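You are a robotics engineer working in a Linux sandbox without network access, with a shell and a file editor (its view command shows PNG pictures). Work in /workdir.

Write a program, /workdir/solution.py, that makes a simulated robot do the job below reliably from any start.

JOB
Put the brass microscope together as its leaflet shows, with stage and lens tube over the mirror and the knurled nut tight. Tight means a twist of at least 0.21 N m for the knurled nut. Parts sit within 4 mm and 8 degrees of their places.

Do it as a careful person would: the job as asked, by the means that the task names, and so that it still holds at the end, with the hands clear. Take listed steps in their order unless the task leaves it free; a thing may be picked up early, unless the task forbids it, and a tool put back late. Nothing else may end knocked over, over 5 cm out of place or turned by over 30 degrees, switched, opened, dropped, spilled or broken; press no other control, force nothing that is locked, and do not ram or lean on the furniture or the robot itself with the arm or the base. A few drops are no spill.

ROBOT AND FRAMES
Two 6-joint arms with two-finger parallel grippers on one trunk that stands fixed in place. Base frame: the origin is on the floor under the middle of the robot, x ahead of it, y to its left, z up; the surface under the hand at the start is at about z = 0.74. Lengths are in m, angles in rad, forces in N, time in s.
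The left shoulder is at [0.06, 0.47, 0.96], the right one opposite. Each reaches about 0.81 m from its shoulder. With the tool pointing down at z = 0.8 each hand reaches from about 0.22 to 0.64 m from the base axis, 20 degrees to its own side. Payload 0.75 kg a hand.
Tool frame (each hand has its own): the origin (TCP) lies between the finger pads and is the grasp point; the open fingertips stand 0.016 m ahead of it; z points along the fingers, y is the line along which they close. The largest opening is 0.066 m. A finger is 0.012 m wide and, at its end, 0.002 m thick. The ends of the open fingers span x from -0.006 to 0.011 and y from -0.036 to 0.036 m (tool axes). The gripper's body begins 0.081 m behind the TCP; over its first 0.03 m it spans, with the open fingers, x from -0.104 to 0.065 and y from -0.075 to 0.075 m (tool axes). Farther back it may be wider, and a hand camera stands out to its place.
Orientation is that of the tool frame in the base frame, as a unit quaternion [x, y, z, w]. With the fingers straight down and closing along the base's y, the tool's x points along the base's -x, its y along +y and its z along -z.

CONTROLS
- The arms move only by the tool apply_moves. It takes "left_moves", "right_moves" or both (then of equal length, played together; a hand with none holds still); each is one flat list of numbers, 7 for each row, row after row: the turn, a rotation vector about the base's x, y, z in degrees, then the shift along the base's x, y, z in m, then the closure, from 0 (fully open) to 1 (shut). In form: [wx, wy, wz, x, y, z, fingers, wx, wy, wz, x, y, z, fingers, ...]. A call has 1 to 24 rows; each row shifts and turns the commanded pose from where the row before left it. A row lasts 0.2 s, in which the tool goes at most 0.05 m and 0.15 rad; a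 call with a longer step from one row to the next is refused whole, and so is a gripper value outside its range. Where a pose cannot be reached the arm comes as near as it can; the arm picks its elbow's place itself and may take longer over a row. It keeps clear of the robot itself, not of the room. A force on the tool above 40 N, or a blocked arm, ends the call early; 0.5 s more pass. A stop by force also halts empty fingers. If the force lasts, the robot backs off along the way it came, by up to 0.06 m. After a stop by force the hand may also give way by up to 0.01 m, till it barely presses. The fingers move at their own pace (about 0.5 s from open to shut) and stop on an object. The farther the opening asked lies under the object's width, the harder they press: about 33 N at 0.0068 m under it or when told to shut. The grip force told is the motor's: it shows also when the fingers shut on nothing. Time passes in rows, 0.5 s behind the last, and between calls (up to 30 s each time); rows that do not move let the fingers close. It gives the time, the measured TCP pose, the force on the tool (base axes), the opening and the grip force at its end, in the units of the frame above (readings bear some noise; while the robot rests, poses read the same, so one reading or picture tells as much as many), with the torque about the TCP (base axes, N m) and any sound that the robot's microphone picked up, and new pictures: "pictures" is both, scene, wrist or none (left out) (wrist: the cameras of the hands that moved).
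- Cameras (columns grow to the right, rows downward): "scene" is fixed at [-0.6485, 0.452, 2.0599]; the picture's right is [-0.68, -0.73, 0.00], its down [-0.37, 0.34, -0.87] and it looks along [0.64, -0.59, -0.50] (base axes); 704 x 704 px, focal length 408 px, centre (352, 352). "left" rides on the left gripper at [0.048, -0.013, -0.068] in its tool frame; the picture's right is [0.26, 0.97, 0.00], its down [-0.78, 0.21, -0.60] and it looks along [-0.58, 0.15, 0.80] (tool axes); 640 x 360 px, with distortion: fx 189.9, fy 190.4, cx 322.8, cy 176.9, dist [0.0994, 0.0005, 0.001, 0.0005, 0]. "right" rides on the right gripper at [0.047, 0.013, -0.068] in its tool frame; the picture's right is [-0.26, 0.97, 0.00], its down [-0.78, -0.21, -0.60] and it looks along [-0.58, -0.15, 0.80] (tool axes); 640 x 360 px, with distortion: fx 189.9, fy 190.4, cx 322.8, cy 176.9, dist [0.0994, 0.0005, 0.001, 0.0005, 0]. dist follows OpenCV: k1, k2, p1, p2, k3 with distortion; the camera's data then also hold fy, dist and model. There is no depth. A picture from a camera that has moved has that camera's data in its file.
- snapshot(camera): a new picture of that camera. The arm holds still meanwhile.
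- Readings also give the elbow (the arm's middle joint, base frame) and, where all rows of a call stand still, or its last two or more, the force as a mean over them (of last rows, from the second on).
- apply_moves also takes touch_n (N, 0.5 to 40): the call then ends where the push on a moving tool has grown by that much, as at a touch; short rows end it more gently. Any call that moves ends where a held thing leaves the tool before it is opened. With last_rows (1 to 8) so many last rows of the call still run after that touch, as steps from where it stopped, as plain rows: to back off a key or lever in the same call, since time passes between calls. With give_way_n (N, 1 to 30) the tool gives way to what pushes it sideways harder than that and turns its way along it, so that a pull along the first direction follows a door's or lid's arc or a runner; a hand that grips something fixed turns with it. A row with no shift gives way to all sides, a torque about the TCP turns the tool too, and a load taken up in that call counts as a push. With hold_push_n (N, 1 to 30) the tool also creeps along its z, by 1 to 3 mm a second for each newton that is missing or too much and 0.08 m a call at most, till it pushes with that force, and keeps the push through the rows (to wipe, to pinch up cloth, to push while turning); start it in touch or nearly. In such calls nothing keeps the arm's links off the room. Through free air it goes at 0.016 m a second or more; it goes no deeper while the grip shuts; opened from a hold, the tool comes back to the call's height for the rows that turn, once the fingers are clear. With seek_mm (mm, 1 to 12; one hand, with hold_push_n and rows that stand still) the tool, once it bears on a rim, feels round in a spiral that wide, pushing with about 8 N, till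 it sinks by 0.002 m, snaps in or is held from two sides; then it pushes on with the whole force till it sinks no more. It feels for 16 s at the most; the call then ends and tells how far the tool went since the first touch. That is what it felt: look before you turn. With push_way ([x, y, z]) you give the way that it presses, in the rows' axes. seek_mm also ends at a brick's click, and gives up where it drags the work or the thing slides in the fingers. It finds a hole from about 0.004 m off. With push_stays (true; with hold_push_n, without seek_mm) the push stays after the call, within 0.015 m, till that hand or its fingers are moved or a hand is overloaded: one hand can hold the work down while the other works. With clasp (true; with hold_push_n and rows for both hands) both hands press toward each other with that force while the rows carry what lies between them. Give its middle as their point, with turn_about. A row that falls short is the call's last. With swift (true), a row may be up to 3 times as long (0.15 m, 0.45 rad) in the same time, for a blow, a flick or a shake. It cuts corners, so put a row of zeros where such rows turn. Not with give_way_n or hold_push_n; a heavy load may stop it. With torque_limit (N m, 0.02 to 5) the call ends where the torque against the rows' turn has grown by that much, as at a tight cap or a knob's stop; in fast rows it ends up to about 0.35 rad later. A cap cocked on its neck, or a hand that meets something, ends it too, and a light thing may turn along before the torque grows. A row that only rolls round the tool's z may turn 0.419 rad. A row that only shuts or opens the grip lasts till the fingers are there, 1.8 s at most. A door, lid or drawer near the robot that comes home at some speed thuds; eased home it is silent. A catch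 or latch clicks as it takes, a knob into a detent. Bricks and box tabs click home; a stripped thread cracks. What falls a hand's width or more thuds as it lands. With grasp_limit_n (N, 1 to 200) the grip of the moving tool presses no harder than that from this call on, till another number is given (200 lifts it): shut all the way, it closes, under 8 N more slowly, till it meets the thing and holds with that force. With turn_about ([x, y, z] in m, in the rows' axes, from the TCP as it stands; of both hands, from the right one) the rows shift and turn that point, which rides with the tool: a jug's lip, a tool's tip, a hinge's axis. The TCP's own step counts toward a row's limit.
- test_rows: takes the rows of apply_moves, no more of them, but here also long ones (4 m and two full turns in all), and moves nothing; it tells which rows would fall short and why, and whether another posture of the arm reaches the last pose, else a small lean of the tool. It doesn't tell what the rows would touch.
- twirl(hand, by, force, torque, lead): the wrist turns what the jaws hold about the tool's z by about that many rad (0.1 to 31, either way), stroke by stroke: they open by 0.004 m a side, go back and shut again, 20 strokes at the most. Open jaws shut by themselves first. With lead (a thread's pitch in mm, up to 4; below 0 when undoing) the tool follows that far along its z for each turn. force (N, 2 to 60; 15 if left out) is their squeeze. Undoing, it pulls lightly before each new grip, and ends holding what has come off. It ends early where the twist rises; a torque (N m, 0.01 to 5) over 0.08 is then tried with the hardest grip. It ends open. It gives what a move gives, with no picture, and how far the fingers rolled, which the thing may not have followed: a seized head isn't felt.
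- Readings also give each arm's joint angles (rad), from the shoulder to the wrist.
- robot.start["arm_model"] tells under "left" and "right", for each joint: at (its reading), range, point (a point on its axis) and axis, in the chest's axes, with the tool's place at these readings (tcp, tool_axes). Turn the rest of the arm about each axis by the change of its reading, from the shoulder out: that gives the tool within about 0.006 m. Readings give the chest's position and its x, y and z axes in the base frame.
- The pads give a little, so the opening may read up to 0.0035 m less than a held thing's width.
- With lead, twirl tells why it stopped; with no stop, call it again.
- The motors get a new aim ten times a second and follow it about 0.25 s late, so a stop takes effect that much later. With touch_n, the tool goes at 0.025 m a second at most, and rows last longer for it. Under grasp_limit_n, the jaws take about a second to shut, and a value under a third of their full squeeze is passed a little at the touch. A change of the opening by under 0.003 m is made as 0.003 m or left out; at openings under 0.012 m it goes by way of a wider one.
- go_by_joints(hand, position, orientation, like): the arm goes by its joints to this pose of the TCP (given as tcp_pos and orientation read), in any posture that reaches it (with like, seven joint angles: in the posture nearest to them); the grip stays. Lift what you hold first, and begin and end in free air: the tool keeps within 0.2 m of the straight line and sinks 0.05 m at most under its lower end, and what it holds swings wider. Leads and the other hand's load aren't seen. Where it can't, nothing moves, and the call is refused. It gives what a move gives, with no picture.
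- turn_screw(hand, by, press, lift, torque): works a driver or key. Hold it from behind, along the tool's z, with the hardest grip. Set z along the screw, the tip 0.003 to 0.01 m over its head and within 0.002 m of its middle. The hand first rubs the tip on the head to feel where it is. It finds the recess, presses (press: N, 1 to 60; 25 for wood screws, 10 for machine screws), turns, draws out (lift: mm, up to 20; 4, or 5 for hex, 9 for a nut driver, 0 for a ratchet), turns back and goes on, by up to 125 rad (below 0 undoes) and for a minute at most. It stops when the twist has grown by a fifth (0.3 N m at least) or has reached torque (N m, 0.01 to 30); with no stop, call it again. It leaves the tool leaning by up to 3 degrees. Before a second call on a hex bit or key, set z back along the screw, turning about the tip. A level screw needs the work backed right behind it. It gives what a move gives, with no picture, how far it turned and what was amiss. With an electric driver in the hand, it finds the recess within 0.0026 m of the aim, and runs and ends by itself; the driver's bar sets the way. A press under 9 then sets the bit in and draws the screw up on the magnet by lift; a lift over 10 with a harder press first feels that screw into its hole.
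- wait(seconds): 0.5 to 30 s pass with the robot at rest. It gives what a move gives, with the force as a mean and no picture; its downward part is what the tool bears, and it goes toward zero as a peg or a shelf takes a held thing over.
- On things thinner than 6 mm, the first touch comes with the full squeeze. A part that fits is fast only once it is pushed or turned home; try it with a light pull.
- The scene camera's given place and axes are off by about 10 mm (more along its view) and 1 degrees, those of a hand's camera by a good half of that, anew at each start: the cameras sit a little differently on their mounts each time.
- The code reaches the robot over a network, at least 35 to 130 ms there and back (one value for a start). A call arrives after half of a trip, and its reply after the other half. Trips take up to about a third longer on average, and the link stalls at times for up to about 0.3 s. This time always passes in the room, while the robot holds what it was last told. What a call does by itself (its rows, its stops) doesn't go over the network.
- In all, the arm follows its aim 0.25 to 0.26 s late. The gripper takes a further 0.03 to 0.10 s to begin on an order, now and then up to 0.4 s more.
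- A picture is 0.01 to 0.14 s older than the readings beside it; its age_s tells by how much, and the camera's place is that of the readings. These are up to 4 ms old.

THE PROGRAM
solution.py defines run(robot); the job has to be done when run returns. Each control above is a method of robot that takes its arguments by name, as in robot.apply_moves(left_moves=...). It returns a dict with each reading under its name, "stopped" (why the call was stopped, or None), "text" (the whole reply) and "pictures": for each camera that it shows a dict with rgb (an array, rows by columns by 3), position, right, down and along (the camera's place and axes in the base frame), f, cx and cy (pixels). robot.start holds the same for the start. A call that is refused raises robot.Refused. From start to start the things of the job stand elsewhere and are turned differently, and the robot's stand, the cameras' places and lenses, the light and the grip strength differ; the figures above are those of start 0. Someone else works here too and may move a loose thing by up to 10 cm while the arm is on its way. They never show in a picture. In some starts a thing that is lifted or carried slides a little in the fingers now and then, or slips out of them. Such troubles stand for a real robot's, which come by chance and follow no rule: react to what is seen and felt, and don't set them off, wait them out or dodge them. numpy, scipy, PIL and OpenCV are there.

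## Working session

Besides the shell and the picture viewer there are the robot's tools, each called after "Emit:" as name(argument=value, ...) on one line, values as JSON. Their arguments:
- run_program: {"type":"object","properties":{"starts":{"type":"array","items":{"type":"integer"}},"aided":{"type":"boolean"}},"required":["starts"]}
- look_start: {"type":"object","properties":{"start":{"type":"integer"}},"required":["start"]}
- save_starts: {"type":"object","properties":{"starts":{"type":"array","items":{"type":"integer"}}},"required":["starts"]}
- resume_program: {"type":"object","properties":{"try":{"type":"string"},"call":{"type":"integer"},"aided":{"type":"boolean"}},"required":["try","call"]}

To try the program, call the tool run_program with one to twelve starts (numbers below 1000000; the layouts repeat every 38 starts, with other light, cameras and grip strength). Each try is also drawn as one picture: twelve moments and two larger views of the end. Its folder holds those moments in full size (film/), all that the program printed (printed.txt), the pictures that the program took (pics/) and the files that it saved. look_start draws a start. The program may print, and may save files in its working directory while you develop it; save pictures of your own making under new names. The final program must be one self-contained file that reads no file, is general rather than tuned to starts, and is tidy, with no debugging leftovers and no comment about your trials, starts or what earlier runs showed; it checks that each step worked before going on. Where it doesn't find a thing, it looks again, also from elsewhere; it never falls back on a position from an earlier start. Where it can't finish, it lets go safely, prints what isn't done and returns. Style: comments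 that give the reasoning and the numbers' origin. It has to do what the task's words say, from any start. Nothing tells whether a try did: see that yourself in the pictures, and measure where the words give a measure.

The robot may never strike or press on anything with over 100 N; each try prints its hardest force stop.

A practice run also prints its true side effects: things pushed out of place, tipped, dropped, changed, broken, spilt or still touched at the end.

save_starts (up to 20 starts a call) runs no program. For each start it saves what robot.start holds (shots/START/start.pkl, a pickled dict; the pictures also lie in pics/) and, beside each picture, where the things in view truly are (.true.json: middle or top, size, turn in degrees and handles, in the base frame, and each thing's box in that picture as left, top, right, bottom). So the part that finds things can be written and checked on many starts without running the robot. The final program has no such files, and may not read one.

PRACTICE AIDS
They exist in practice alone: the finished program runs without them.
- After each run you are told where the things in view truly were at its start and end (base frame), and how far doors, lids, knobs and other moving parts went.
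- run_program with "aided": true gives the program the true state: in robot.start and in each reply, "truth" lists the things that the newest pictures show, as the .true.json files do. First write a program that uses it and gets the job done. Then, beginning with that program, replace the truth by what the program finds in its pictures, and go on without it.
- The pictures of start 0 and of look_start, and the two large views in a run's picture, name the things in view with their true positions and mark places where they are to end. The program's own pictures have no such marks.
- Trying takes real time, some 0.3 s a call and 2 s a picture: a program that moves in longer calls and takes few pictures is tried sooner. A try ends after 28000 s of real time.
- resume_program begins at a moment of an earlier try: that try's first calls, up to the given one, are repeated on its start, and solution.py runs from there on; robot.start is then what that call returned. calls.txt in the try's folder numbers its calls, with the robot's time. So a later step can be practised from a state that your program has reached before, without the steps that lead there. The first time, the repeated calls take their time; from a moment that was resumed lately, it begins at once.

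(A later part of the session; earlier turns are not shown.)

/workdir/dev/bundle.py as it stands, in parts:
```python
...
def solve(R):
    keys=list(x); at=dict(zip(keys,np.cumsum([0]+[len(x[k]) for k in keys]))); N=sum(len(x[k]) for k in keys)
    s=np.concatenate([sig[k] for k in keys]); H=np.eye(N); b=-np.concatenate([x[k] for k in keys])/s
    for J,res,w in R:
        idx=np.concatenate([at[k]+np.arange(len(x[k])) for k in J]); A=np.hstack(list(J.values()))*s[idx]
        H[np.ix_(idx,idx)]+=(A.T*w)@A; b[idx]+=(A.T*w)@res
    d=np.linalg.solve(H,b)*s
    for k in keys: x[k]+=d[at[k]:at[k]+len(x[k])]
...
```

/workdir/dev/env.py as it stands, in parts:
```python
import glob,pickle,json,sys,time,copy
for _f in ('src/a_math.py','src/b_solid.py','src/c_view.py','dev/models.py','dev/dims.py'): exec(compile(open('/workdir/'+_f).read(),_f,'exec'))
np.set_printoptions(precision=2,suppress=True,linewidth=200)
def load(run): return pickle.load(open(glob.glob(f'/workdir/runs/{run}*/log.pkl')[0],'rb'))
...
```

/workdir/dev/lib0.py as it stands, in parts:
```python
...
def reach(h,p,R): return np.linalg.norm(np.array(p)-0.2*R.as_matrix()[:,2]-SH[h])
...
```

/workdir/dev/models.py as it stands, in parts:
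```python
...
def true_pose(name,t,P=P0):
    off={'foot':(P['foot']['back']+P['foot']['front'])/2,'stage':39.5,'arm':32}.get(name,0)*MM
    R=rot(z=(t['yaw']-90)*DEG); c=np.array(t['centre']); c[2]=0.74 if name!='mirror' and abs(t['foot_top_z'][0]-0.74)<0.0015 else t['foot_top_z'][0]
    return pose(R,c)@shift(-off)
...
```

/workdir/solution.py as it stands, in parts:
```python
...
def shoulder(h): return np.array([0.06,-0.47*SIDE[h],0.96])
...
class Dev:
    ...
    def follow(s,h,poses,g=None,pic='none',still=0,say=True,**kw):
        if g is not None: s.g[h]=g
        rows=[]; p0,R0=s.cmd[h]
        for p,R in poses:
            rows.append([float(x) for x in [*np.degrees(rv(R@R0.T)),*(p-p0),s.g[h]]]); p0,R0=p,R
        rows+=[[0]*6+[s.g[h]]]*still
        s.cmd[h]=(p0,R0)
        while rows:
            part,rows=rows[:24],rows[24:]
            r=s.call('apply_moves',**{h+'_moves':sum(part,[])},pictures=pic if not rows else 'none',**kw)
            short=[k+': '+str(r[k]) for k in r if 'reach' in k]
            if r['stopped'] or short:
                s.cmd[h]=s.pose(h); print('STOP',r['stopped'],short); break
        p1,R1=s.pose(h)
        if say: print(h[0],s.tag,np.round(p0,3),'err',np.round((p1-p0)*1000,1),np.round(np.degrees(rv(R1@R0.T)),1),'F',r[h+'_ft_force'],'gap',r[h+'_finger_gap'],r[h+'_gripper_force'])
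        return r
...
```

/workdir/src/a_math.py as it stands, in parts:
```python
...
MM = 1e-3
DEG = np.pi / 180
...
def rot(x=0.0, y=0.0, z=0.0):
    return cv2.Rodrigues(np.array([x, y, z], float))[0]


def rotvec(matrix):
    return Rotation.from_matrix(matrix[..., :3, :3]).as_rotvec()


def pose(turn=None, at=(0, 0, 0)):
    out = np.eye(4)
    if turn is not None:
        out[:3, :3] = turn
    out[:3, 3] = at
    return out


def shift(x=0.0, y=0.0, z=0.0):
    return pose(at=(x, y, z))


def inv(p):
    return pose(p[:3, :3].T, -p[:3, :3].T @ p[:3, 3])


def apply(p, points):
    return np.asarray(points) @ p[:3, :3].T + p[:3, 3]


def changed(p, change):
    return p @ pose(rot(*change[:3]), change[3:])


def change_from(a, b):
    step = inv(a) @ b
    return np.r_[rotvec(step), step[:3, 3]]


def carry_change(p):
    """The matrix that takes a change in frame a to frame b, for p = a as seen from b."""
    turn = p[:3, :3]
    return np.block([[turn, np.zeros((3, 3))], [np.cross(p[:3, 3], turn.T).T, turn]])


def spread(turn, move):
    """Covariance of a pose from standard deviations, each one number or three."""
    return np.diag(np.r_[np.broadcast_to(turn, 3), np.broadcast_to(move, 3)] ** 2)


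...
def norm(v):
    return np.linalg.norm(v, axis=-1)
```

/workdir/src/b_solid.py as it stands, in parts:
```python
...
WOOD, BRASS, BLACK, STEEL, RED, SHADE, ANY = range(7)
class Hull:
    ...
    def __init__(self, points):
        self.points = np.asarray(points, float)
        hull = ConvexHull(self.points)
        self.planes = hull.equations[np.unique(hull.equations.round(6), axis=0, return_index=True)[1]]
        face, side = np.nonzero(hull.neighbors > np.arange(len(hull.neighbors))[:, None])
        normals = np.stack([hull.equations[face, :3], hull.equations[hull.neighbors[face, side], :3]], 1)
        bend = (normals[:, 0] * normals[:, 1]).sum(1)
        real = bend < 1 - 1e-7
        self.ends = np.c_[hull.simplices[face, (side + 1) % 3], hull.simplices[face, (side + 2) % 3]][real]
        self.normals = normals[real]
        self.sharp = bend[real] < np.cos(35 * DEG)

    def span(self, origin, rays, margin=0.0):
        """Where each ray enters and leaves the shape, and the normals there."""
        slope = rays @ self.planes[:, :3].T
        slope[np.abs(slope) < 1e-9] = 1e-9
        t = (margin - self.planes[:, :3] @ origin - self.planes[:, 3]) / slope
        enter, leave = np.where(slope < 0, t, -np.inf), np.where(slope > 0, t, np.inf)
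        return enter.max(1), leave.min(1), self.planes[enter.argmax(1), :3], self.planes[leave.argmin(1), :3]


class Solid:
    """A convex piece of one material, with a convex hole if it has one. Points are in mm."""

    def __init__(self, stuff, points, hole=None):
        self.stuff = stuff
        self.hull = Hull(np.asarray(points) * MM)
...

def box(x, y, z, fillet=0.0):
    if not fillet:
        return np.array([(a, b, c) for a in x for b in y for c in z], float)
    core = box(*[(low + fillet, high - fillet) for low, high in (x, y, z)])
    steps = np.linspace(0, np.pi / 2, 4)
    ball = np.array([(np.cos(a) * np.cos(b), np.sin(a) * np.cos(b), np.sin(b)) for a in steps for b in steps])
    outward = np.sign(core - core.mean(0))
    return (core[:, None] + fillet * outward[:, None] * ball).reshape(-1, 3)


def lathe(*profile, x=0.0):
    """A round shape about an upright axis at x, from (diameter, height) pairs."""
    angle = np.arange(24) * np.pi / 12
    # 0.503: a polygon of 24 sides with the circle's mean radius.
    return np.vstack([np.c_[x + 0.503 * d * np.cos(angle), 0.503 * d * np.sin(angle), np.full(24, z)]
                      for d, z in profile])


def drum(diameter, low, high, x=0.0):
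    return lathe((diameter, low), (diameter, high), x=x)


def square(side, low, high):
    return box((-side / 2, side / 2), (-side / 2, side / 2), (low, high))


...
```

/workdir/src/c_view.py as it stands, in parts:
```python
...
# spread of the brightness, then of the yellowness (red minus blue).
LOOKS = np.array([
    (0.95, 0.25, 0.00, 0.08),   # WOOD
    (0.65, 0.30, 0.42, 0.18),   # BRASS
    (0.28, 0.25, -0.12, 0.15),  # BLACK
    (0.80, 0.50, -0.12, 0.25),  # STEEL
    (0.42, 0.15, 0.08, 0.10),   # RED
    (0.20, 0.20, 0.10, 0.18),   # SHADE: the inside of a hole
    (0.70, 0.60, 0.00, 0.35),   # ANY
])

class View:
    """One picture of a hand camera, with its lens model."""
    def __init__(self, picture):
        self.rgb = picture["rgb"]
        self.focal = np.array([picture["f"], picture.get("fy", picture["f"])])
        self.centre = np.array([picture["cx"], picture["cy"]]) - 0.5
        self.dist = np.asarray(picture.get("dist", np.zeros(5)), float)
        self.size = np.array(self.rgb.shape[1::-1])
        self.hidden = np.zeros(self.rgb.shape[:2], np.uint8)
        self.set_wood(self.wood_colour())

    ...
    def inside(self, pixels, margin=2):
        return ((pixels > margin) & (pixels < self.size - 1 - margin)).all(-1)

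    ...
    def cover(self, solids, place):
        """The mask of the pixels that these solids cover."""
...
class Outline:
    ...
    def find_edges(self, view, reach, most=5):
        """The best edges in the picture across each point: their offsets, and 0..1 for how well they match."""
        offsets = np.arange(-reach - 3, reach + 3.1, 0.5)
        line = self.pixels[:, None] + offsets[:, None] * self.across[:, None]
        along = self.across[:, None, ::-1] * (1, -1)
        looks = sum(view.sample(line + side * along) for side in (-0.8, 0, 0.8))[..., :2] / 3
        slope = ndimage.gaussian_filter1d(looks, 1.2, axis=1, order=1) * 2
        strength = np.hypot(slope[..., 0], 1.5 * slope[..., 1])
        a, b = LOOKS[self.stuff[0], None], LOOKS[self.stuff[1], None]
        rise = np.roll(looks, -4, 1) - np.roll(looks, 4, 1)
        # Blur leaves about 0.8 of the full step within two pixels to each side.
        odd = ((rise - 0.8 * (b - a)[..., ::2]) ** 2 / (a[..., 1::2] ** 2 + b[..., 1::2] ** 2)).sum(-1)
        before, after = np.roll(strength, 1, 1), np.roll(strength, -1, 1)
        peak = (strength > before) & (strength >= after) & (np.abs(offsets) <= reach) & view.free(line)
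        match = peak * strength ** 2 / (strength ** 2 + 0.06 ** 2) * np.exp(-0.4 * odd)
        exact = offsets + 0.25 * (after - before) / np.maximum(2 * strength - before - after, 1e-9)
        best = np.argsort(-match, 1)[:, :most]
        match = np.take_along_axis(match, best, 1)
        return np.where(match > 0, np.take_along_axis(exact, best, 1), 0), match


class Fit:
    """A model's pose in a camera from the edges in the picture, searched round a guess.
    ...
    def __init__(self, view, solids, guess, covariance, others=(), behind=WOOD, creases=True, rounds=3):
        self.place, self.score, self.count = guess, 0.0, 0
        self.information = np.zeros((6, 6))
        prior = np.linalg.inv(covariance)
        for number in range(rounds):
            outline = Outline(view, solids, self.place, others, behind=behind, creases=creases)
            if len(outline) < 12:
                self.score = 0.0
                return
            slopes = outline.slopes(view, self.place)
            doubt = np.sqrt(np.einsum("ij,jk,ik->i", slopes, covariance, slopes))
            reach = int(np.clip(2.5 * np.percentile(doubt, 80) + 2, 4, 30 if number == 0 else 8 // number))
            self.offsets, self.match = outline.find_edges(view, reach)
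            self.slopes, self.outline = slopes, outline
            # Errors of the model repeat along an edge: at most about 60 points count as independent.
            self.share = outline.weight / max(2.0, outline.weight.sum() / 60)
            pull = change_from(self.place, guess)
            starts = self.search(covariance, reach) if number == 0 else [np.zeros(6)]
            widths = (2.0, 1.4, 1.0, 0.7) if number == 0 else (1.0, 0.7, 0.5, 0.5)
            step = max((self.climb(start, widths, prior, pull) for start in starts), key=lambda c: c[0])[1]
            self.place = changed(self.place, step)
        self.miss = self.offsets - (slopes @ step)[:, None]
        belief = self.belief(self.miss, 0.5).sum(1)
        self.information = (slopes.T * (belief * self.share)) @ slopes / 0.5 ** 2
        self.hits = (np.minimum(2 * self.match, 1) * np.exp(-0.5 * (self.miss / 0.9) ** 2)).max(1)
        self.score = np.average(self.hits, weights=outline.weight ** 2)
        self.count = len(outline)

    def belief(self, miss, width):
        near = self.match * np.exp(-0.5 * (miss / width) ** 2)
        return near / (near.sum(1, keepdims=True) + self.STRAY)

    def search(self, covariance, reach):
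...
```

```bash
cd /workdir; python3 - <<'E'
s=open('src/b_solid.py').read()
a=s.index('def box('); b=s.index('def lathe(')
s=s[:a]+'''def box(x, y, z):
    return np.array([(a, b, c) for a in x for b in y for c in z], float)


def slab(x, y, height, top, bottom, corner):
    """A box on the table with rounded edges; the last three numbers are their radii."""
    steps = np.linspace(0, np.pi / 2, 4)
    points = []
    for radius, level, way in ((top, height - top, 1), (bottom, bottom, -1)):
        for rise in steps:
            bend = corner * np.cos(rise) + 0.01
            for angle in steps:
                dx, dy = radius * (1 - np.cos(rise)) + bend * (1 - np.array([np.cos(angle), np.sin(angle)]))
                points.append(box((x[0] + dx, x[1] - dx), (y[0] + dy, y[1] - dy), [level + way * radius * np.sin(rise)]))
    return np.vstack(points)


'''+s[b:]
s=s.replace('''        self.sharp = bend[real] < np.cos(35 * DEG)
''','''        self.sharp = bend[real] < np.cos(35 * DEG)
        self.triangles = self.points[hull.simplices]

    def skin(self, spacing):
        """Points all over the surface."""
        points = []
        for a, b, c in self.triangles:
            n = int(max(norm(a - b), norm(b - c), norm(c - a)) / spacing) + 1
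            i, j = np.nonzero(np.add.outer(np.arange(n + 1), np.arange(n + 1)) <= n)
            points.append(a + np.outer(i / n, b - a) + np.outer(j / n, c - a))
        return np.vstack(points)

    def distance(self, points):
        """At least how far outside the shape the points lie; below zero inside."""
        return (self.planes[:, :3] @ points.T + self.planes[:, 3:]).max(0)
''')
open('src/b_solid.py','w').write(s)
s=open('src/c_view.py').read()
s=s.replace('''np.array([picture["cx"], picture["cy"]]) - 0.5''','''np.array([picture["cx"], picture["cy"]]) - 0.2''')
open('src/c_view.py','w').write(s)
E
cat > src/d_parts.py <<'E'


# ------------------------------------------------------------------ the kit
# All sizes are in mm and were measured in pictures of the parts. A part's frame
# is the one it has in the microscope: z up, x from the post towards the mirror,
# the origin at its lowest level.
TABLE = 0.74
OPTICAL_AXIS = 60.0  # from the post


class Part:
    """A thing's shape, its place on the foot and the way to hold it.

    seat: where its origin ends in the foot's frame. travel: how far it goes down
    from the first touch to the seat. pinch: the point between the pads; ahead:
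    how far that lies in front of the TCP. width: the opening there. sides: the
    headings that the tool's x may have in the part's frame (none: it is round)."""

    def __init__(self, solids, seat=None, travel=0, pinch=(0, 0, 0), ahead=0, width=0, sides=()):
        self.solids = solids
        self.seat = None if seat is None else pose(at=np.multiply(seat, MM))
        self.travel, self.ahead, self.width = travel * MM, ahead * MM, width * MM
        self.pinch = np.multiply(pinch, MM)
        self.sides = np.multiply(sides, DEG)
        self.round = len(sides) == 0
        points = np.vstack([solid.hull.skin(4 * MM) for solid in solids])
        self.points = points[np.unique(np.rint(points / (4 * MM)), axis=0, return_index=True)[1]]
        self.middle = (points.min(0) + points.max(0)) / 2
        self.radius = norm(points - self.middle).max()
        self.height = points[:, 2].max()


def on_swivel(points):
    """The mirror's disc leans by 40 degrees about an axis 32.6 mm above the peg's end."""
    return points @ rot(y=40 * DEG).T + (0, 0, 32.6)


PARTS = {
    "foot": Part([
        Solid(BLACK, slab((-24.1, 22.7), (-49.7, 49.7), 16.9, 4.2, 8, 5.3)),
        *[Solid(BLACK, slab((12.7, 110.3), y, 18.9, 8, 8.8, 5.9)) for y in ((27.2, 50), (-50, -27.2))],
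        Solid(BLACK, box((51.2, 68.8), (-30, 30), (0, 4.8))),
        Solid(BRASS, drum(17.8, 4.8, 19.5, OPTICAL_AXIS), drum(6.8, 5.8, 19.5, OPTICAL_AXIS)),
        Solid(BRASS, drum(35.8, 18.9, 20.8)),
        Solid(BRASS, drum(23, 20.8, 60.1)),
        Solid(BRASS, drum(33.5, 60.1, 62.7)),
        Solid(STEEL, np.vstack([square(11.9, 62.7, 130.7), square(7.5, 131.2, 132.6)])),
        Solid(STEEL, lathe((7.5, 132.6), (7.5, 147.7), (5.9, 148.5))),
    ], pinch=(0, 0, 76), width=12, sides=(0, 90, 180, 270)),
    "block": Part([
        Solid(RED, box((-85, 85), (-30, 30), (0, 33.5))),
        *[Solid(SHADE, drum(d, 32.5, 33.6, x)) for d, x in ((10, 56), (19.8, 0), (24.9, -55))],
    ], sides=(0, 180)),
    "mirror": Part([
        Solid(BRASS, drum(6.5, 0, 14)),
        Solid(BRASS, box((-5.7, 5.7), (-19.3, 19.3), (14, 15.6))),
        *[Solid(BRASS, box((-5.7, 5.7), (side * 17.3, side * 19.3), (15.6, 38.4))) for side in (1, -1)],
        Solid(BRASS, on_swivel(drum(33, -2, 2))),
        Solid(ANY, on_swivel(drum(30, 0, 2.2))),
    ], seat=(OPTICAL_AXIS, 0, 5.5), travel=14, pinch=(0, 0, 31), ahead=2, width=38.5, sides=(0, 180)),
    "stage": Part([
        Solid(BLACK, square(25.5, 0, 17.9), square(12.3, 0, 17.9)),
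        Solid(BLACK, box((12.75, 24.1), (-13, 13), (0, 4.4))),
        Solid(BLACK, box((24.1, 92), (-35, 35), (0, 4.5)), drum(15.3, 0, 4.5, OPTICAL_AXIS)),
        *[Solid(STEEL, box((35.4, 74.1), (side * 21.6, side * 26.5), (4.5, 5.6))) for side in (1, -1)],
    ], seat=(0, 0, 62.7), travel=85.8, pinch=(0, 0, 14), ahead=8.5, width=25.5, sides=(90, 270)),
    "column": Part([
        Solid(BRASS, drum(24.8, 0, 34.3), drum(17.2, 0, 34.3)),
    ], seat=(0, 0, 80.5), travel=68, pinch=(0, 0, 22), width=24.8),
    "arm": Part([
        Solid(BRASS, square(25.5, 0, 17.7), square(12.3, 0, 17.7)),
        Solid(BRASS, box((12.75, 44.5), (-6.6, 6.6), (2.6, 14.9))),
        Solid(BRASS, drum(33.8, 0, 24, OPTICAL_AXIS), drum(23.9, 0, 24, OPTICAL_AXIS)),
    ], seat=(0, 0, 114.7), travel=33.8, pinch=(28, 0, 10), ahead=7, width=13.2, sides=(0, 180)),
    "nut": Part([
        Solid(BRASS, drum(29.6, 4.3, 15), drum(7.9, 4.3, 15)),
        Solid(BRASS, drum(16, 0, 4.3), drum(7.9, 0, 4.3)),
    ], seat=(0, 0, 132.4), travel=16.1, pinch=(0, 0, 10), ahead=7, width=29.6),
    "tube": Part([
        Solid(STEEL, drum(12.2, 0, 16.1)),
        Solid(BRASS, lathe((16.7, 16.1), (23.4, 19.9), (23.4, 56.4))),
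        Solid(BLACK, drum(33, 56.4, 60.8)),
        Solid(BRASS, drum(23.4, 60.8, 111), drum(18.8, 81, 111)),
    ], seat=(OPTICAL_AXIS, 0, 82.3), travel=56.4, pinch=(0, 0, 88), width=23.4),
    "eyepiece": Part([
        Solid(STEEL, drum(17.6, 0, 20.6)),
        Solid(BLACK, drum(26.3, 20.6, 32.3)),
        Solid(STEEL, drum(9.9, 31.3, 32.4)),
    ], seat=(OPTICAL_AXIS, 0, 172.7), travel=20.6, pinch=(0, 0, 27), ahead=4, width=26.3),
}
ORDER = ("mirror", "stage", "column", "arm", "nut", "tube", "eyepiece")  # the leaflet's
E
cat > src/e_arm.py <<'E'


# ------------------------------------------------------------------ the robot
SIDES = ("left", "right")
FULL_GAP = 66 * MM
PAD_MIDDLE = 2.5 * MM  # the fingers' ends span x from -6 to 11 mm


def mount(side):
    """The hand camera in the tool frame, as it is meant to sit."""
    s = 1 if side == "left" else -1
    axes = [[0.2564 * s, -0.7757, -0.5766], [0.9666, 0.206 * s, 0.1527 * s], [0, -0.5965, 0.8026]]
    return pose(Rotation.from_matrix(axes).as_matrix(), (0.0475, -0.0127 * s, -0.068))


@functools.lru_cache
def fingers(gap_mm):
    """Both fingers' blades, then their roots, in the tool frame; measured in the hand's pictures."""
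    blade = np.vstack([box((-1.9, 8.2), (0, 1.8), [15.2]), box((-16.9, 17.5), (3, 17), [-28])])
    root = np.vstack([box((-17.4, 18), (2.5, 18), [-26]), box([40], (4, 26), [-50]), box((-24, 40), (4, 26), [-72])])
    return [Solid(BLACK, (piece + (0, gap_mm / 2, 0)) * (1, side, 1)) for piece in (blade, root) for side in (1, -1)]


# The gripper's body, the camera and the wrist, with room to spare.
PALM = [Solid(BLACK, box((-104, 65), (-75, 75), (-115, -81))),
        Solid(BLACK, box((28, 72), (-36, 36), (-85, -50))),
        Solid(BLACK, box((-55, 55), (-55, 55), (-240, -111)))]


def about(axis, angle):
    """Turns about x, y or z (0, 1, 2) by each of these angles."""
    i, j = (axis + 1) % 3, (axis + 2) % 3
    out = np.zeros(np.shape(angle) + (4, 4)) + np.eye(4)
    out[..., i, i] = out[..., j, j] = np.cos(angle)
    out[..., j, i], out[..., i, j] = np.sin(angle), -np.sin(angle)
    return out


class Arm:
    """The six joints that move, with the lengths and ranges of the robot's arm_model."""
    AXES = (2, 1, 1, 0, 1, 0)
    UPPER, FOREARM, HAND = np.array([0.06, 0, 0.3]), 0.3, 0.19975
    LINKS = (np.eye(4), pose(rot(y=-np.pi / 2), UPPER), shift(FOREARM), np.eye(4), np.eye(4),
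             pose(rot(y=np.pi / 2), (HAND, 0, 0)))
    # Narrower than the true ranges: clear of the stops, of a stretched elbow and of a straight wrist.
    LOW = np.array([-2.9, -1.7, 0.55, -2.9, 0.3, -2.95])
    HIGH = np.array([2.9, 1.17, 2.9, 2.9, 2.1, 2.95])

    def __init__(self, side):
        s = -1 if side == "left" else 1
        self.signs = np.array([s, 1, 1, s, 1, s])
        self.shoulder = np.array([0.06, -0.47 * s, 0.96])

    def frames(self, joints):
        """Each joint's frame, and last the tool's."""
        frames = [pose(at=self.shoulder)]
        for number, (axis, link) in enumerate(zip(self.AXES, self.LINKS)):
            frames.append(frames[-1] @ about(axis, self.signs[number] * joints[..., number]) @ link)
        return frames

    def tool(self, joints):
        return self.frames(joints)[-1]

    def slopes(self, joints):
        """The change of the tool's pose for each joint's turn."""
        *frames, tool = self.frames(joints)
        return np.array([carry_change(inv(tool) @ frame)[:, axis] for frame, axis in zip(frames, self.AXES)]).T * self.signs

    def joints(self, tool):
        """The joints for one tool pose or many; a pose out of reach gives a stretched elbow."""
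        wrist = tool[..., :3, 3] - self.HAND * tool[..., :3, 2] - self.shoulder
        upper, crank = norm(self.UPPER), np.arctan2(self.UPPER[0], self.UPPER[2])
        bend = np.arccos(np.clip((norm(wrist) ** 2 - upper ** 2 - self.FOREARM ** 2) / (2 * upper * self.FOREARM), -1, 1))
        swing = np.arctan2(wrist[..., 1], wrist[..., 0])
        lift = (np.arctan2(norm(wrist[..., :2]), wrist[..., 2]) - crank
                - np.arctan2(self.FOREARM * np.sin(bend), upper + self.FOREARM * np.cos(bend)))
        rest = about(1, np.pi / 2 - lift - bend - crank) @ about(2, -swing) @ tool @ about(1, -np.pi / 2)
        return self.signs * np.stack([swing, lift, bend + crank, np.arctan2(rest[..., 1, 0], -rest[..., 2, 0]),
                                      np.arccos(np.clip(rest[..., 0, 0], -1, 1)),
                                      np.arctan2(rest[..., 0, 1], rest[..., 0, 2])], -1)

    def room(self, joints):
        """The least angle left to any joint; below zero the pose is out of reach."""
        return np.minimum(joints - self.LOW, self.HIGH - joints).min(-1)


ARMS = {side: Arm(side) for side in SIDES}
E
cat > src/f_belief.py <<'E'


# ------------------------------------------------------------------ belief
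# The tool truly lies some degrees and millimetres from where the motors read it.
# Nearly all of that is a fixed offset in each joint and in the camera's mount;
# what is left (the "slack") changes as the posture does.
JOINT_DOUBT = np.array([1.1, 0.7, 0.8, 2.5, 1.8, 2.2]) * DEG
MOUNT_DOUBT = spread(0.5 * DEG, np.array([3.5, 3.5, 8]) * MM)
SLACK = spread(0.22 * DEG, 1.0 * MM)
SLACK_MEMORY = 2.0  # rad of joint travel


class Belief:
    """Where everything is, as one extended Kalman filter.

    Each frame hangs on a parent: the room (None), an arm, a tool or the foot. So
    a picture of any known thing also corrects the arm that took it."""

    def __init__(self):
        self.parent, self.local, self.slot = {}, {}, {}
        self.covariance = np.zeros((0, 0))
        self.read, self.offset = {}, {}
        for side in SIDES:
            self.offset[side] = np.zeros(6)
            self.reserve(side + " arm", np.diag(JOINT_DOUBT ** 2))
            self.add(side, side + " arm", np.eye(4), SLACK)
            self.add(side + " camera", side, mount(side), MOUNT_DOUBT)

    def reserve(self, name, covariance):
        if name not in self.slot:
            self.slot[name] = slice(len(self.covariance), len(self.covariance) + 6)
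            self.covariance = np.pad(self.covariance, (0, 6))
        slot = self.slot[name]
        self.covariance[slot] = self.covariance[:, slot] = 0
        self.covariance[slot, slot] = covariance

    def add(self, name, parent, local, covariance):
        self.parent[name], self.local[name] = parent, local
        self.reserve(name, covariance)

    def forget(self, name):
        self.parent.pop(name, None)

    def things(self):
        return [name for name in PARTS if name in self.parent]

    def loosen(self, name, covariance):
        self.covariance[self.slot[name], self.slot[name]] += covariance

    def set_joints(self, side, joints):
        kept = np.exp(-norm(joints - self.read.get(side, joints)) / SLACK_MEMORY)
        self.read[side] = joints
        self.local[side] = changed(np.eye(4), kept * change_from(np.eye(4), self.local[side]))
        self.covariance[self.slot[side]] *= kept
        self.covariance[:, self.slot[side]] *= kept
        self.loosen(side, (1 - kept ** 2) * SLACK)

    def locate(self, name):
        """A frame's pose in the room, and how it changes with the filter's state."""
        slope = np.zeros((6, len(self.covariance)))
        if name is None:
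            return np.eye(4), slope
        if name not in self.parent:
            side = name.split()[0]
            joints = self.read[side] + self.offset[side]
            slope[:, self.slot[name]] = ARMS[side].slopes(joints)
            return ARMS[side].tool(joints), slope
        place, slope = self.locate(self.parent[name])
        slope = carry_change(inv(self.local[name])) @ slope
        slope[:, self.slot[name]] += np.eye(6)
        return place @ self.local[name], slope

    def place(self, name):
        if name is None:
            return np.eye(4)
        if name not in self.parent:
            side = name.split()[0]
            return ARMS[side].tool(self.read[side] + self.offset[side])
        return self.place(self.parent[name]) @ self.local[name]

    def between(self, frame, name):
        """The pose of `name` in `frame`, and how it changes with the state."""
        (a, a_slope), (b, b_slope) = self.locate(frame), self.locate(name)
        return inv(a) @ b, b_slope - carry_change(inv(b) @ a) @ a_slope

    def doubt(self, frame, name):
        slope = self.between(frame, name)[1]
        return slope @ self.covariance @ slope.T

    def hang(self, name, parent):
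        """From now on the thing moves with this parent."""
        self.local[name], slope = self.between(parent, name)
        self.parent[name] = parent
        change = np.eye(len(self.covariance))
        change[self.slot[name]] = slope
        self.covariance = change @ self.covariance @ change.T

    def measure(self, frame, name, place, information, noise=np.zeros((6, 6))):
        """Take in a measured pose of `name` in `frame`."""
        guess, slope = self.between(frame, name)
        across = self.covariance @ slope.T
        gain = across @ np.linalg.solve(np.eye(6) + information @ (slope @ across + noise), information)
        self.covariance -= gain @ across.T
        self.covariance = (self.covariance + self.covariance.T) / 2
        step = gain @ change_from(guess, place)
        for side in SIDES:
            self.offset[side] = self.offset[side] + step[self.slot[side + " arm"]]
        for each in self.parent:
            self.local[each] = changed(self.local[each], step[self.slot[each]])
E
sed -i '1i import functools\n' src/a_math.py; head -8 src/a_math.py
```

```text
import functools

import cv2
import numpy as np
from scipy import ndimage
from scipy.spatial import ConvexHull
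from scipy.spatial.transform import Rotation
```

```bash
cd /workdir; python3 - <<'E'
s=open('src/f_belief.py').read()
a=s.index('    def measure(')
s=s[:a]+'''    def measure(self, frame, name, information, pull, noise=np.zeros((6, 6))):
        """Take in a measurement of `name` in `frame`; pull is the information times its difference from the belief."""
        slope = self.between(frame, name)[1]
        across = self.covariance @ slope.T
        gain = across @ np.linalg.inv(np.eye(6) + information @ (slope @ across + noise))
        self.covariance -= gain @ information @ across.T
        self.covariance = (self.covariance + self.covariance.T) / 2
        step = gain @ pull
        for side in SIDES:
            self.offset[side] = self.offset[side] + step[self.slot[side + " arm"]]
        for each in self.parent:
            self.local[each] = changed(self.local[each], step[self.slot[each]])
'''
open('src/f_belief.py','w').write(s)
s=open('src/c_view.py').read()
s=s.replace('''        self.count = len(outline)

    def belief''','''        self.count = len(outline)
        self.step = change_from(guess, self.place)
        self.pull = (self.information + prior) @ self.step
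        self.surprise = self.step @ prior @ self.step

    def belief''')
s=s.replace('''LOOKS = np.array([
    (0.95, 0.25, 0.00, 0.08),   # WOOD
    (0.65, 0.30, 0.42, 0.18),   # BRASS
    (0.28, 0.25, -0.12, 0.15),  # BLACK
    (0.80, 0.50, -0.12, 0.25),  # STEEL
    (0.42, 0.15, 0.08, 0.10),   # RED
    (0.20, 0.20, 0.10, 0.18),   # SHADE: the inside of a hole
    (0.70, 0.60, 0.00, 0.35),   # ANY
])''','''LOOKS = np.array([
    (0.80, 0.25, 0.03, 0.11),   # WOOD
    (0.62, 0.28, 0.43, 0.15),   # BRASS
    (0.26, 0.18, -0.06, 0.14),  # BLACK
    (0.72, 0.38, -0.08, 0.28),  # STEEL
    (0.40, 0.15, 0.18, 0.10),   # RED
    (0.14, 0.16, 0.18, 0.16),   # SHADE: the inside of a hole
    (0.70, 0.60, 0.00, 0.35),   # ANY
])''')
a=s.index('        a, b = LOOKS[self.stuff[0]'); b=s.index('        before, after =')
s=s[:a]+'''        odd = 0
        for stuff, samples in zip(self.stuff, (4, -4)):
            # Two pixels to each side the colour should be that of the material there.
            usual = LOOKS[stuff, None]
            odd = odd + ((np.roll(looks, samples, 1) - usual[..., ::2]) ** 2 / usual[..., 1::2] ** 2).sum(-1)
'''+s[b:]
s=s.replace("np.exp(-0.4 * odd)","np.exp(-0.3 * np.maximum(odd - 3, 0))")
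open('src/c_view.py','w').write(s)
E
cat > src/g_hand.py <<'E'


# ------------------------------------------------------------------ moving
class Hand:
    """Moves one arm to true poses.

    Friction makes each joint stop short of its command by about BAND, as if it had
    backlash, round a sag that depends on the posture. Both are added to the command."""
    BAND = np.array([0.45, 0.6, 0.55, 0.3, 0.3, 0.3]) * DEG
    STILL = 0.025 * DEG  # a joint that is this near its goal is left alone

    def __init__(self, rig, side):
        self.rig, self.belief, self.side, self.arm = rig, rig.belief, side, ARMS[side]
        self.command = None
        self.sag = np.zeros(6)
        self.closure = 0.0
        self.holds = None

    def read(self, reply):
        # The TCP's position is told more finely than the joints are.
        tool = self.arm.tool(np.delete(reply[self.side + "_joint angles"], 2))
        tool[:3, 3] = reply[self.side + "_tcp_pos"]
        self.joints = self.arm.joints(tool)
        self.gap = reply[self.side + "_finger_gap"]
        self.force = np.array(reply[self.side + "_ft_force"])
        self.belief.set_joints(self.side, self.joints)
        if self.command is None or reply.get("stopped"):
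            self.command = self.joints

    @property
    def place(self):
        return self.belief.place(self.side)

    def joints_for(self, tool):
        """What the motors read when the tool truly has this pose."""
        return self.arm.joints(tool @ inv(self.belief.local[self.side])) - self.belief.offset[self.side]

    def play(self, commands, rest=0, picture=False, **options):
        """Send joint commands as rows, then `rest` rows that stand still."""
        commands = [*commands, *[commands[-1] if len(commands) else self.command] * rest]
        for first in range(0, len(commands), 24):
            chunk = commands[first:first + 24]
            tools = self.arm.tool(np.array([self.command, *chunk]))
            turns = rotvec(tools[1:, :3, :3] @ tools[:-1, :3, :3].transpose(0, 2, 1)) / DEG
            rows = np.c_[turns, np.diff(tools[:, :3, 3], axis=0), np.full(len(chunk), self.closure)]
            self.command = chunk[-1]
            shows = "wrist" if picture and first + 24 >= len(commands) else "none"
            reply = self.rig.call("apply_moves", **{self.side + "_moves": rows.ravel().tolist()}, pictures=shows, **options)
            if reply["stopped"]:
                break
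        return reply

    def follow(self, corners, pace=0.04, rest=1, free=True, **options):
        """Go through these joint positions, `pace` metres a row. Unless `free`, the hand may be touching something."""
        start = self.joints
        corners = np.vstack([start, corners])
        steps = np.diff(corners, axis=0)
        ways = np.sign(steps) * (np.abs(steps) > self.STILL / len(steps))
        aims = [self.command]
        for a, b, way in zip(corners, corners[1:], ways):
            aims += list(np.linspace(a, b, 2 + int(np.abs(b - a).max() / 0.02)) + self.sag + self.BAND * way)
        aims = np.array(aims)
        tools = self.arm.tool(aims)
        turned = norm(rotvec(inv_turns(tools[:-1]) @ tools[1:, :3, :3]))
        # A row may turn by 0.15 rad; long moves start and end gently.
        rows = np.r_[0, np.cumsum(np.maximum(norm(np.diff(tools[:, :3, 3], axis=0)) / pace, turned / min(0.135, 4 * pace)))]
        count = int(np.ceil(rows[-1] + 1e-6))
        speed = np.ones(1) if count == 1 else np.r_[0.5, np.ones(count - 1), 0.5]
        marks = np.cumsum(speed) / speed.sum() * rows[-1]
        commands = np.array([np.interp(marks, rows, aim) for aim in aims.T]).T
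        reply = self.play(commands, rest, **options)
        if free and not reply["stopped"]:
            lag = self.command - self.joints
            moved = (self.joints - corners[0 if len(steps) == 1 else -2]) * ways[-1] > 2 * self.STILL
            moved |= (ways[-1] != 0) & (np.abs(self.joints - start) > 4 * self.BAND)
            self.sag = np.where(moved, lag - self.BAND * ways[-1], np.clip(self.sag, lag - self.BAND, lag + self.BAND))
        return reply

    def line(self, goal, **options):
        """Straight to a true tool pose."""
        return self.follow(self.joints_for(straight(self.place, goal)[1:]), **options)

    def settle(self, goal, tolerance=1 * MM, tries=5, point=(0, 0, 0)):
        """Correct what is left of the way to `goal`, until a point in the tool's frame is that near."""
        for _ in range(tries):
            off = change_from(self.place, goal)
            if norm(off[3:] + np.cross(off[:3], point)) < tolerance and norm(off[:3]) < tolerance * 12:
                return True
            self.follow(self.joints_for(goal), rest=2)
        return False

    def set_gap(self, gap, **options):
        self.closure = float(np.clip(1 - gap / FULL_GAP, 0, 1))
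        return self.play([], rest=2, **options)


def inv_turns(poses):
    return poses[..., :3, :3].swapaxes(-1, -2)


def straight(start, goal, spacing=15 * MM):
    """Poses on the straight way from one pose to another, both included."""
    turn = rotvec(inv(start) @ goal)
    count = 2 + int(max(norm(goal[:3, 3] - start[:3, 3]) / spacing, norm(turn) / 0.1))
    return np.array([pose(start[:3, :3] @ rot(*turn * part), start[:3, 3] + (goal - start)[:3, 3] * part)
                     for part in np.linspace(0, 1, count)])


def raised(place, height):
    return shift(z=height) @ place


class Rig:
    """The robot, and what is believed about it and the parts."""

    def __init__(self, robot):
        self.robot = robot
        self.belief = Belief()
        self.hands = {side: Hand(self, side) for side in SIDES}
        self.wood = {}
        for hand in self.hands.values():
            hand.read(robot.start)

    def call(self, name, **arguments):
        reply = getattr(self.robot, name)(**arguments)
        for hand in self.hands.values():
            hand.read(reply)
        return reply

    def picture(self, hand):
        view = View(hand.play([], rest=1, picture=True)["pictures"][hand.side])
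        view.side, view.joints, view.gap = hand.side, hand.joints, round(hand.gap / MM)
        return view

    def fit(self, view, name, extra=np.zeros((6, 6))):
        """Look for a thing's edges near where it is believed to be."""
        belief, camera = self.belief, view.side + " camera"
        tool = inv(belief.local[camera])
        held = belief.parent[name] == view.side
        view.hidden[:] = 0 if held else cv2.dilate(view.cover(fingers(view.gap), tool), np.ones((7, 7), np.uint8))
        from_room = inv(belief.place(camera))
        others = [(PARTS[other].solids, from_room @ belief.place(other)) for other in belief.things() if other != name]
        if held:
            others.append((fingers(view.gap), tool))
        covariance = 1.5 * belief.doubt(camera, name) + spread(0.3 * DEG, 0.5 * MM) + extra
        return Fit(view, PARTS[name].solids, from_room @ belief.place(name), covariance, others)

    def take_in(self, view, name, fit):
        # What the model's own errors leave open, more so along the line of sight.
        sight = inv(fit.place)[:3, 3]
        noise = spread(0.25 * DEG, 0.15 * MM)
        noise[3:, 3:] += np.outer(sight, sight) * 0.003 ** 2
        self.belief.measure(view.side + " camera", name, fit.information, fit.pull, noise)
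E
cat > dev/rec.py <<'E'


# ---- development only
import pickle, time
TN={'foot':'microscope foot','stage':'microscope stage','column':'brass column','arm':'microscope arm','nut':'knurled nut','tube':'lens tube','eyepiece':'black eyepiece','mirror':'swivel mirror','block':'optics block'}
np.set_printoptions(precision=2,suppress=True,linewidth=200)
U=np.array([57.3,57.3,57.3,1e3,1e3,1e3])
class Rec:
    def __init__(s,robot):
        s.robot=robot; s.start=robot.start; s.Refused=robot.Refused; s.log=[('start',{},robot.start,'')]; s.tag=''; s.T={}; s.note(robot.start); s.fits=[]; s.last=robot.start
    def note(s,r): s.T.update({t['name']:t for t in r.get('truth',[])})
    def __getattr__(s,name):
        def f(**kw):
            r=getattr(s.robot,name)(**kw); s.log.append((name,kw,r,s.tag)); s.note(r); s.last=r
            if r.get('stopped') or any('reach' in k for k in r): print('   STOP',len(s.log)-1,name,r.get('stopped'),[r[k] for k in r if 'reach' in k])
            return r
        return f
    def save(s):
        pickle.dump(s.log,open('log.pkl','wb')); pickle.dump(s.fits,open('fits.pkl','wb'))
def true_pose(name,t):
    off={'foot':43.1,'stage':39.6,'arm':32.1}.get(name,0)*MM
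    c=np.array(t['centre']); c[2]=0.74 if name!='mirror' and abs(t['foot_top_z'][0]-0.74)<0.0015 else t['foot_top_z'][0]
    return pose(rot(z=(t['yaw']-90)*DEG),c)@shift(-off)
E
cat > dev/e5.py <<'E'
def aim(lean,az,roll=0):
    """tool turned so that its x heads to az (base), the hand leaning that way"""
    return rot(z=az)@rot(y=lean)@rot(x=np.pi)@rot(z=roll)
def grasp(part,az,lean):
    return pose(aim(lean,az),part.pinch)@shift(-PAD_MIDDLE,0,-part.ahead)
def look(rig,hand,names=None,say=True):
    v=rig.picture(hand); return see(rig,v,names,say)
def see(rig,v,names=None,say=True):
    out={}; R=rig.robot
    for n in names or rig.belief.things():
        f=rig.fit(v,n)
        if f.count>0: R.fits.append((getattr(v,'n',len(R.log)-1),v.side,n,f.outline.pixels+f.outline.across*(f.slopes@np.zeros(6))[:,None],f.hits,f.score))
        if f.score>0.45 and f.count>25: rig.take_in(v,n,f)
        if f.count>0: out[n]=f
    if say: print('  look',len(R.log)-1,' '.join(f'{n}:{f.score:.2f}/{f.count}/{f.surprise:.0f}' for n,f in out.items()))
    return out
def transit(hand,goal,z=0.97):
    up=lambda p:raised(p,max(0,z-p[2,3]))
    a=hand.place; pts=[*hand.joints_for(straight(a,up(a))[1:]),*hand.joints_for(straight(up(goal),goal))]
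    hand.follow(np.array(pts),rest=3)
def survey(rig,F):
    for side,hand in rig.hands.items():
        s=1 if side=='left' else -1; views=[]
        toward=np.arctan2(*(hand.arm.shoulder-F)[1::-1])
        for lean,az,roll,dist in ((10,0,0,.28),(25,-25,50,.27),(25,25,-50,.27),(15,30,70,.25),(15,-30,-70,.25),(30,0,0,.3)):
            R=aim(lean*DEG,toward+az*DEG,roll*DEG); look_=R@np.array([-0.3,0.15*s,0.94])
            T=pose(R,F-look_*dist-R@mount(side)[:3,3]); T[2,3]=max(T[2,3],0.95)
            while hand.arm.room(hand.arm.joints(T))<0.02 and norm(T[:2,3]-hand.arm.shoulder[:2])>0.35: T[:2,3]+=0.01*np.array([np.cos(toward),np.sin(toward)])
            hand.follow(hand.joints_for(T),rest=3)
            look(rig,hand)
        print(side,'offset',rig.belief.offset[side]/DEG,'mount',change_from(mount(side),rig.belief.local[side+' camera'])*U)
        print('  sd',np.sqrt(np.diag(rig.belief.covariance)[rig.belief.slot[side+' arm']])/DEG,np.sqrt(np.diag(rig.belief.covariance)[rig.belief.slot[side+' camera']])*U)
        park(hand)
def park(hand):
    transit(hand,pose(aim(0,np.pi),(0.28,0.42 if hand.side=='left' else -0.42,1.02)))
def report(rig,n):
    R=rig.robot; t=R.T[TN[n]]
    print('   belief',n,rig.belief.place(n)[:3,3]*1000,'vs truth',change_from(true_pose(n,t),rig.belief.place(n))*U,'tilt',t.get('tilt'),t['foot_top_z'],t['centre'],t['yaw'])
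def plan(rig,side,n,prefer=0):
    part=PARTS[n]; B=rig.belief; arm=ARMS[side]; best=None
    here=B.place(n); seat=B.place('foot')@part.seat
    for az in (part.sides if not part.round else np.arange(24)*15*DEG):
        if n=='mirror' and az!=0: continue
        for lean in np.arange(0,51,5)*DEG:
            if n=='mirror' and lean<0.55 or n=='nut' and lean>0: continue
            G=grasp(part,az,lean)
            r1=min(arm.room(arm.joints(raised(here@G,h))) for h in (0,0.06))
            for yaw in (np.arange(24)*15*DEG if part.round else [0]):
                S=seat@pose(rot(z=yaw)); q=arm.joints(raised(S@G,part.travel+0.02))
                r=min(r1,arm.room(q),arm.room(arm.joints(S@G)))
                cost=lean+0.1*abs(q[5])+0.1*abs(arm.joints(here@G)[5])+2*max(0,0.2-r)
                if r>0 and (best is None or cost<best[0]): best=(cost,G,yaw,az,lean,r)
    print('plan',n,side,best and (best[2]/DEG,best[3]/DEG,best[4]/DEG,best[5]))
    return best and best[1:3]
def pick(rig,hand,n,G,force=30):
    B=rig.belief; part=PARTS[n]; R=rig.robot; R.tag='pick '+n
    hand.closure=1-min(part.width+0.024,FULL_GAP)/FULL_GAP
    for k in range(3):
        transit(hand,raised(B.place(n)@G,0.05)); f=look(rig,hand).get(n); report(rig,n)
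        if norm(true_pose(n,R.T[TN[n]])[:3,3]-B.place(n)[:3,3])<0.005: break
        R.wait(seconds=6); look(rig,hand); stand(B,n,true_pose(n,R.T[TN[n]]))
    hand.line(raised(B.place(n)@G,0.012),pace=0.02); hand.settle(raised(B.place(n)@G,0.012),1.5*MM); look(rig,hand); report(rig,n)
    hand.line(B.place(n)@G,pace=0.01); hand.settle(B.place(n)@G,1*MM,2); print('  at grasp',change_from(B.place(n)@G,hand.place)*U,hand.force)
    hand.set_gap(0,grasp_limit_n=force); hand.play([],rest=3)
    print('  gap',hand.gap,R.last[hand.side+'_gripper_force'])
    B.hang(n,hand.side); hand.holds=n
    B.loosen(n,spread(np.array([2,2,0 if part.round else 2])*DEG,1.2*MM))
    print('  in hand',change_from(inv(G),B.local[n])*U); look(rig,hand,[n]); print('  in hand',change_from(inv(G),B.local[n])*U)
    hand.line(raised(hand.place,0.04),pace=0.015)
    B.loosen(n,spread(np.array([2,2,0 if part.round else 1])*DEG,0.5*MM)); look(rig,hand); print('  in hand',change_from(inv(G),B.local[n])*U); report(rig,n)
def insert(rig,hand,n,yaw):
    B=rig.belief; part=PARTS[n]; R=rig.robot; R.tag='insert '+n
    seat=lambda:B.place('foot')@part.seat@pose(rot(z=yaw))
    goal=lambda h:raised(seat(),h)@inv(B.local[n])
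    off=lambda:change_from(seat(),B.place(n))*U
    transit(hand,goal(part.travel+0.02),z=0.95); B.loosen(n,spread(np.array([1,1,0 if part.round else .5])*DEG,0.5*MM)); look(rig,hand); print('  off',off())
    hand.line(goal(part.travel+0.005),pace=0.01); print('  off',off())
    for k in range(2):
        ok=hand.settle(goal(part.travel+0.005),0.4*MM,point=B.local[n][:3,3]); print('  settled',ok,len(R.log),off())
        look(rig,hand); print('  off',off(),'sd',np.sqrt(np.diag(B.doubt('foot',n)))*U)
    hand.settle(goal(part.travel+0.005),0.4*MM,point=B.local[n][:3,3]); report(rig,n); report(rig,'foot')
    h=part.travel+0.005; end=-0.004 if n!='nut' else part.travel-0.012
    while h>end+1e-6:
        h=max(end,h-0.006); hand.line(goal(h),pace=0.006,free=False); print('  down',round(h*1000,1),off(),hand.force)
        if off()[5]-h*1000>6:
            look(rig,hand); report(rig,n)
            r=hand.play([],rest=2,hold_push_n=8,seek_mm=4,push_way=[0,0,-1]); print('  SEEK',{k:v for k,v in r.items() if not k.startswith(('left','right','chest','truth','text','pict'))},off()); hand.command=hand.joints
            h=off()[5]/1000
            if h>part.travel-0.003: break
            end=min(end,h-1e-5) if False else end
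            R.seeks=getattr(R,'__dict__').get('seeks',0)+1
            if R.seeks>8: break
    look(rig,hand); print('  off',off()); report(rig,n)
def release(rig,hand,n):
    B=rig.belief; part=PARTS[n]; R=rig.robot
    hand.set_gap(part.width+0.02); B.hang(n,'foot'); hand.holds=None; B.loosen(n,spread(np.array([1,1,0 if part.round else 1])*DEG,1*MM))
    hand.line(raised(hand.place,max(0.05,0.93-hand.place[2,3])),pace=0.02); look(rig,hand); print('  rests',change_from(part.seat,B.local[n])*U); report(rig,n); report(rig,'foot')
def stand(B,n,T):
    B.add(n,None,T,spread(np.array([.1,.1,0 if PARTS[n].round else 3])*DEG,np.array([4,4,0.3])*MM) if n!='mirror' else spread(3*DEG,np.array([4,4,2])*MM))
def run(robot):
    R=Rec(robot)
    try: work(R)
    finally: R.save()
def work(R):
    rig=Rig(R); B=rig.belief
    for h in rig.hands.values(): park(h)
    R.snapshot(camera='scene')
    for h in SIDES: R.snapshot(camera=h)
    for n in PARTS:
        if TN[n] in R.T: stand(B,n,true_pose(n,R.T[TN[n]]))
    R.tag='survey'; survey(rig,apply(B.place('foot'),(0.04,0,0.02)))
    for n in B.things(): report(rig,n)
    for n in ORDER:
        for side in SIDES:
            p=plan(rig,side,n)
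            if p: break
        else: continue
        hand=rig.hands[side]
        for o in rig.hands.values():
            if o is not hand: park(o)
        pick(rig,hand,n,p[0]); insert(rig,hand,n,p[1])
        if n=='nut':
            R.tag='twirl'
            for k in range(3):
                r=rig.call('twirl',hand=side,by=12,force=15,torque=0.3,lead=1.25); print('  TWIRL',{k:v for k,v in r.items() if not k.startswith(('left','right','chest','truth','text','pict'))}); hand.command=hand.joints
                hand.closure=1-hand.gap/FULL_GAP; rig.picture(hand); print(R.T[TN['nut']],R.T[TN['foot']])
        release(rig,hand,n)
    for h in rig.hands.values(): park(h)
E
cat src/[a-g]_*.py dev/rec.py dev/e5.py > solution.py; python3 -c "
import time;t=time.time()
import solution as s; print(time.time()-t,{n:len(p.points) for n,p in s.PARTS.items()})
import numpy as np
for side,a in s.ARMS.items():
    q=np.array([.3,.2,1.2,.4,1.,-.7]); print(a.joints(a.tool(q)))
    print(np.abs(np.array([s.change_from(a.tool(q),a.tool(q+np.eye(6)[j]*1e-6))/1e-6 for j in range(6)]).T-a.slopes(q)).max())
import pickle
L=pickle.load(open('runs/008_start8/log.pkl','rb'))
E=np.array([s.ARMS['left'].tool(np.delete(e[2]['left_joint angles'],2))[:3,3]-e[2]['left_tcp_pos'] for e in L[:90]]); print(E.mean(0)*1000,E.std(0)*1000)
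"
```

```text
0.7674229145050049 {'foot': 2542, 'block': 2274, 'mirror': 286, 'stage': 882, 'column': 282, 'arm': 566, 'nut': 207, 'tube': 765, 'eyepiece': 227}
[ 0.3  0.2  1.2  0.4  1.  -0.7]
2.1682348982920985e-07
[ 0.3  0.2  1.2  0.4  1.  -0.7]
2.1682348982920985e-07
[ 0.24 -0.32 -0.06] [0.27 0.26 0.29]
```

Emit:
run_program(starts=[2], aided=true)

```text
start 2: the program ran to its end; ended at 699 s after 357 calls; force stops 0; side effects: none; picture: runs/009_start2/film.png
truly, at the start (base frame, m): swivel mirror middle [0.43, -0.136, 0.784], turned -57.0 degrees; microscope stage middle [0.355, 0.299, 0.749], turned 134.0 degrees; brass column middle [0.398, 0.198, 0.757], turned -122.0 degrees; microscope arm middle [0.476, 0.268, 0.752], turned -146.0 degrees; lens tube middle [0.323, -0.162, 0.795], turned 64.0 degrees; black eyepiece middle [0.498, -0.006, 0.756], turned -49.0 degrees; knurled nut middle [0.26, 0.086, 0.747], turned -38.0 degrees; optics block middle [0.483, -0.119, 0.757], turned -72.0 degrees; microscope foot middle [0.413, 0.085, 0.814], turned -90.0 degrees; red plug middle [0.374, -0.297, 0.747], turned 0.0 degrees; green plug middle [0.219, -0.307, 0.747], turned 0.0 degrees; blue plug middle [0.324, -0.357, 0.747], turned 0.0 degrees; yellow plug middle [0.269, -0.352, 0.747], turned 0.0 degrees; microscope leaflet middle [0.711, 0.052, 0.873], turned -97.0 degrees
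truly, at the end (base frame, m): 
0.75 -0.44  0.57 -5.33  1.6   0.03]
   belief eyepiece [506.11  -3.08 780.39] vs truth [  0.72   0.43 -23.55  44.49  13.36  40.39] tilt 0 [0.74, 0.773] [0.512, 0.043, 0.757] -24.0
  look 328 foot:0.14/133/2 block:0.93/227/1 mirror:0.62/134/1 stage:0.12/250/4 column:0.44/29/13 arm:0.09/201/2 nut:0.02/49/1 tube:0.10/261/10 eyepiece:0.21/80/3
  off [ 0.75 -1.46  1.08 -7.04 -0.07 43.1 ]
  off [ 0.73 -0.63 -0.39  3.35  0.08 28.93]
  settled False 335 [-0.79  0.26  0.48 -7.85 -3.16 21.67]
  look 335 foot:0.15/191/9 block:0.92/228/0 mirror:0.70/132/1 stage:0.08/283/9 column:0.23/31/4 arm:0.10/264/0 nut:0.05/51/5 tube:0.12/165/3 eyepiece:0.28/86/4
  off [-0.84  0.2   0.54 -8.09 -3.41 21.88] sd [3.01 3.01 0.23 1.57 1.61 1.58]
  settled False 341 [ 0.1   0.28 -0.86  8.27 -0.29 25.1 ]
  look 341 foot:0.15/159/3 block:0.93/204/0 mirror:0.70/129/0 stage:0.13/264/4 column:0.11/32/3 arm:0.07/246/2 nut:0.00/37/0 tube:0.07/172/2 eyepiece:0.30/94/11
  off [ 0.16  0.29 -0.88  8.22 -0.36 25.27] sd [3.01 3.01 0.23 1.57 1.62 1.58]
   belief eyepiece [400.72  90.19 936.46] vs truth [  -0.42    0.3   -19.84    2.15 -120.86  196.46] tilt 0 [0.74, 0.773] [0.512, 0.043, 0.757] -24.0
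   belief foot [457.01  83.9  740.39] vs truth [ -0.11   0.06 -17.67  -3.95  36.42   0.39] tilt 0 [0.74, 0.888] [0.401, 0.104, 0.814] -72.0
  down 19.6 [ 0.54  0.05 -0.97  6.04  0.67 21.39] [0.7 0.  2.1]
  down 13.6 [ 0.66  0.   -1.04  2.6   1.83 15.48] [-0.6 -1.3  2.2]
  down 7.6 [ 0.32  0.04 -1.16  2.91  1.42  9.19] [-0.1 -0.7  2.7]
  down 1.6 [ 0.26 -0.2  -1.65  4.33  1.52  1.9 ] [-1.   0.8  1. ]
  down -4.0 [ 0.52 -0.28 -1.98  5.02  2.35 -2.14] [ 0.5 -1.   1.9]
  look 352 foot:0.11/167/0 block:0.97/196/0 mirror:0.66/131/0 stage:0.11/352/12 column:0.09/46/1 arm:0.09/283/0 nut:0.00/40/0 tube:0.09/178/1 eyepiece:0.26/63/13
  off [ 0.37 -0.27 -2.02  4.93  2.01 -2.59]
   belief eyepiece [394.85  78.31 910.45] vs truth [   0.28   -0.21  -22.7    15.4  -121.39  170.45] tilt 0 [0.74, 0.773] [0.512, 0.043, 0.757] -24.0
  look 355 foot:0.18/103/2 block:0.92/207/0 mirror:0.68/124/0 stage:0.14/183/12 column:0.47/46/20 arm:0.08/167/7 nut:0.02/54/0 tube:0.22/104/7 eyepiece:0.10/172/9
  rests [ 0.31 -0.09 42.79  1.11  4.64 -2.79]
   belief eyepiece [395.91  78.46 910.24] vs truth [   0.18   -0.12  -22.89   14.82 -120.47  170.24] tilt 0 [0.74, 0.773] [0.512, 0.043, 0.757] -24.0
   belief foot [457.13  83.78 740.39] vs truth [ -0.1    0.06 -17.67  -4.03  36.58   0.39] tilt 0 [0.74, 0.888] [0.401, 0.104, 0.814] -72.0
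```

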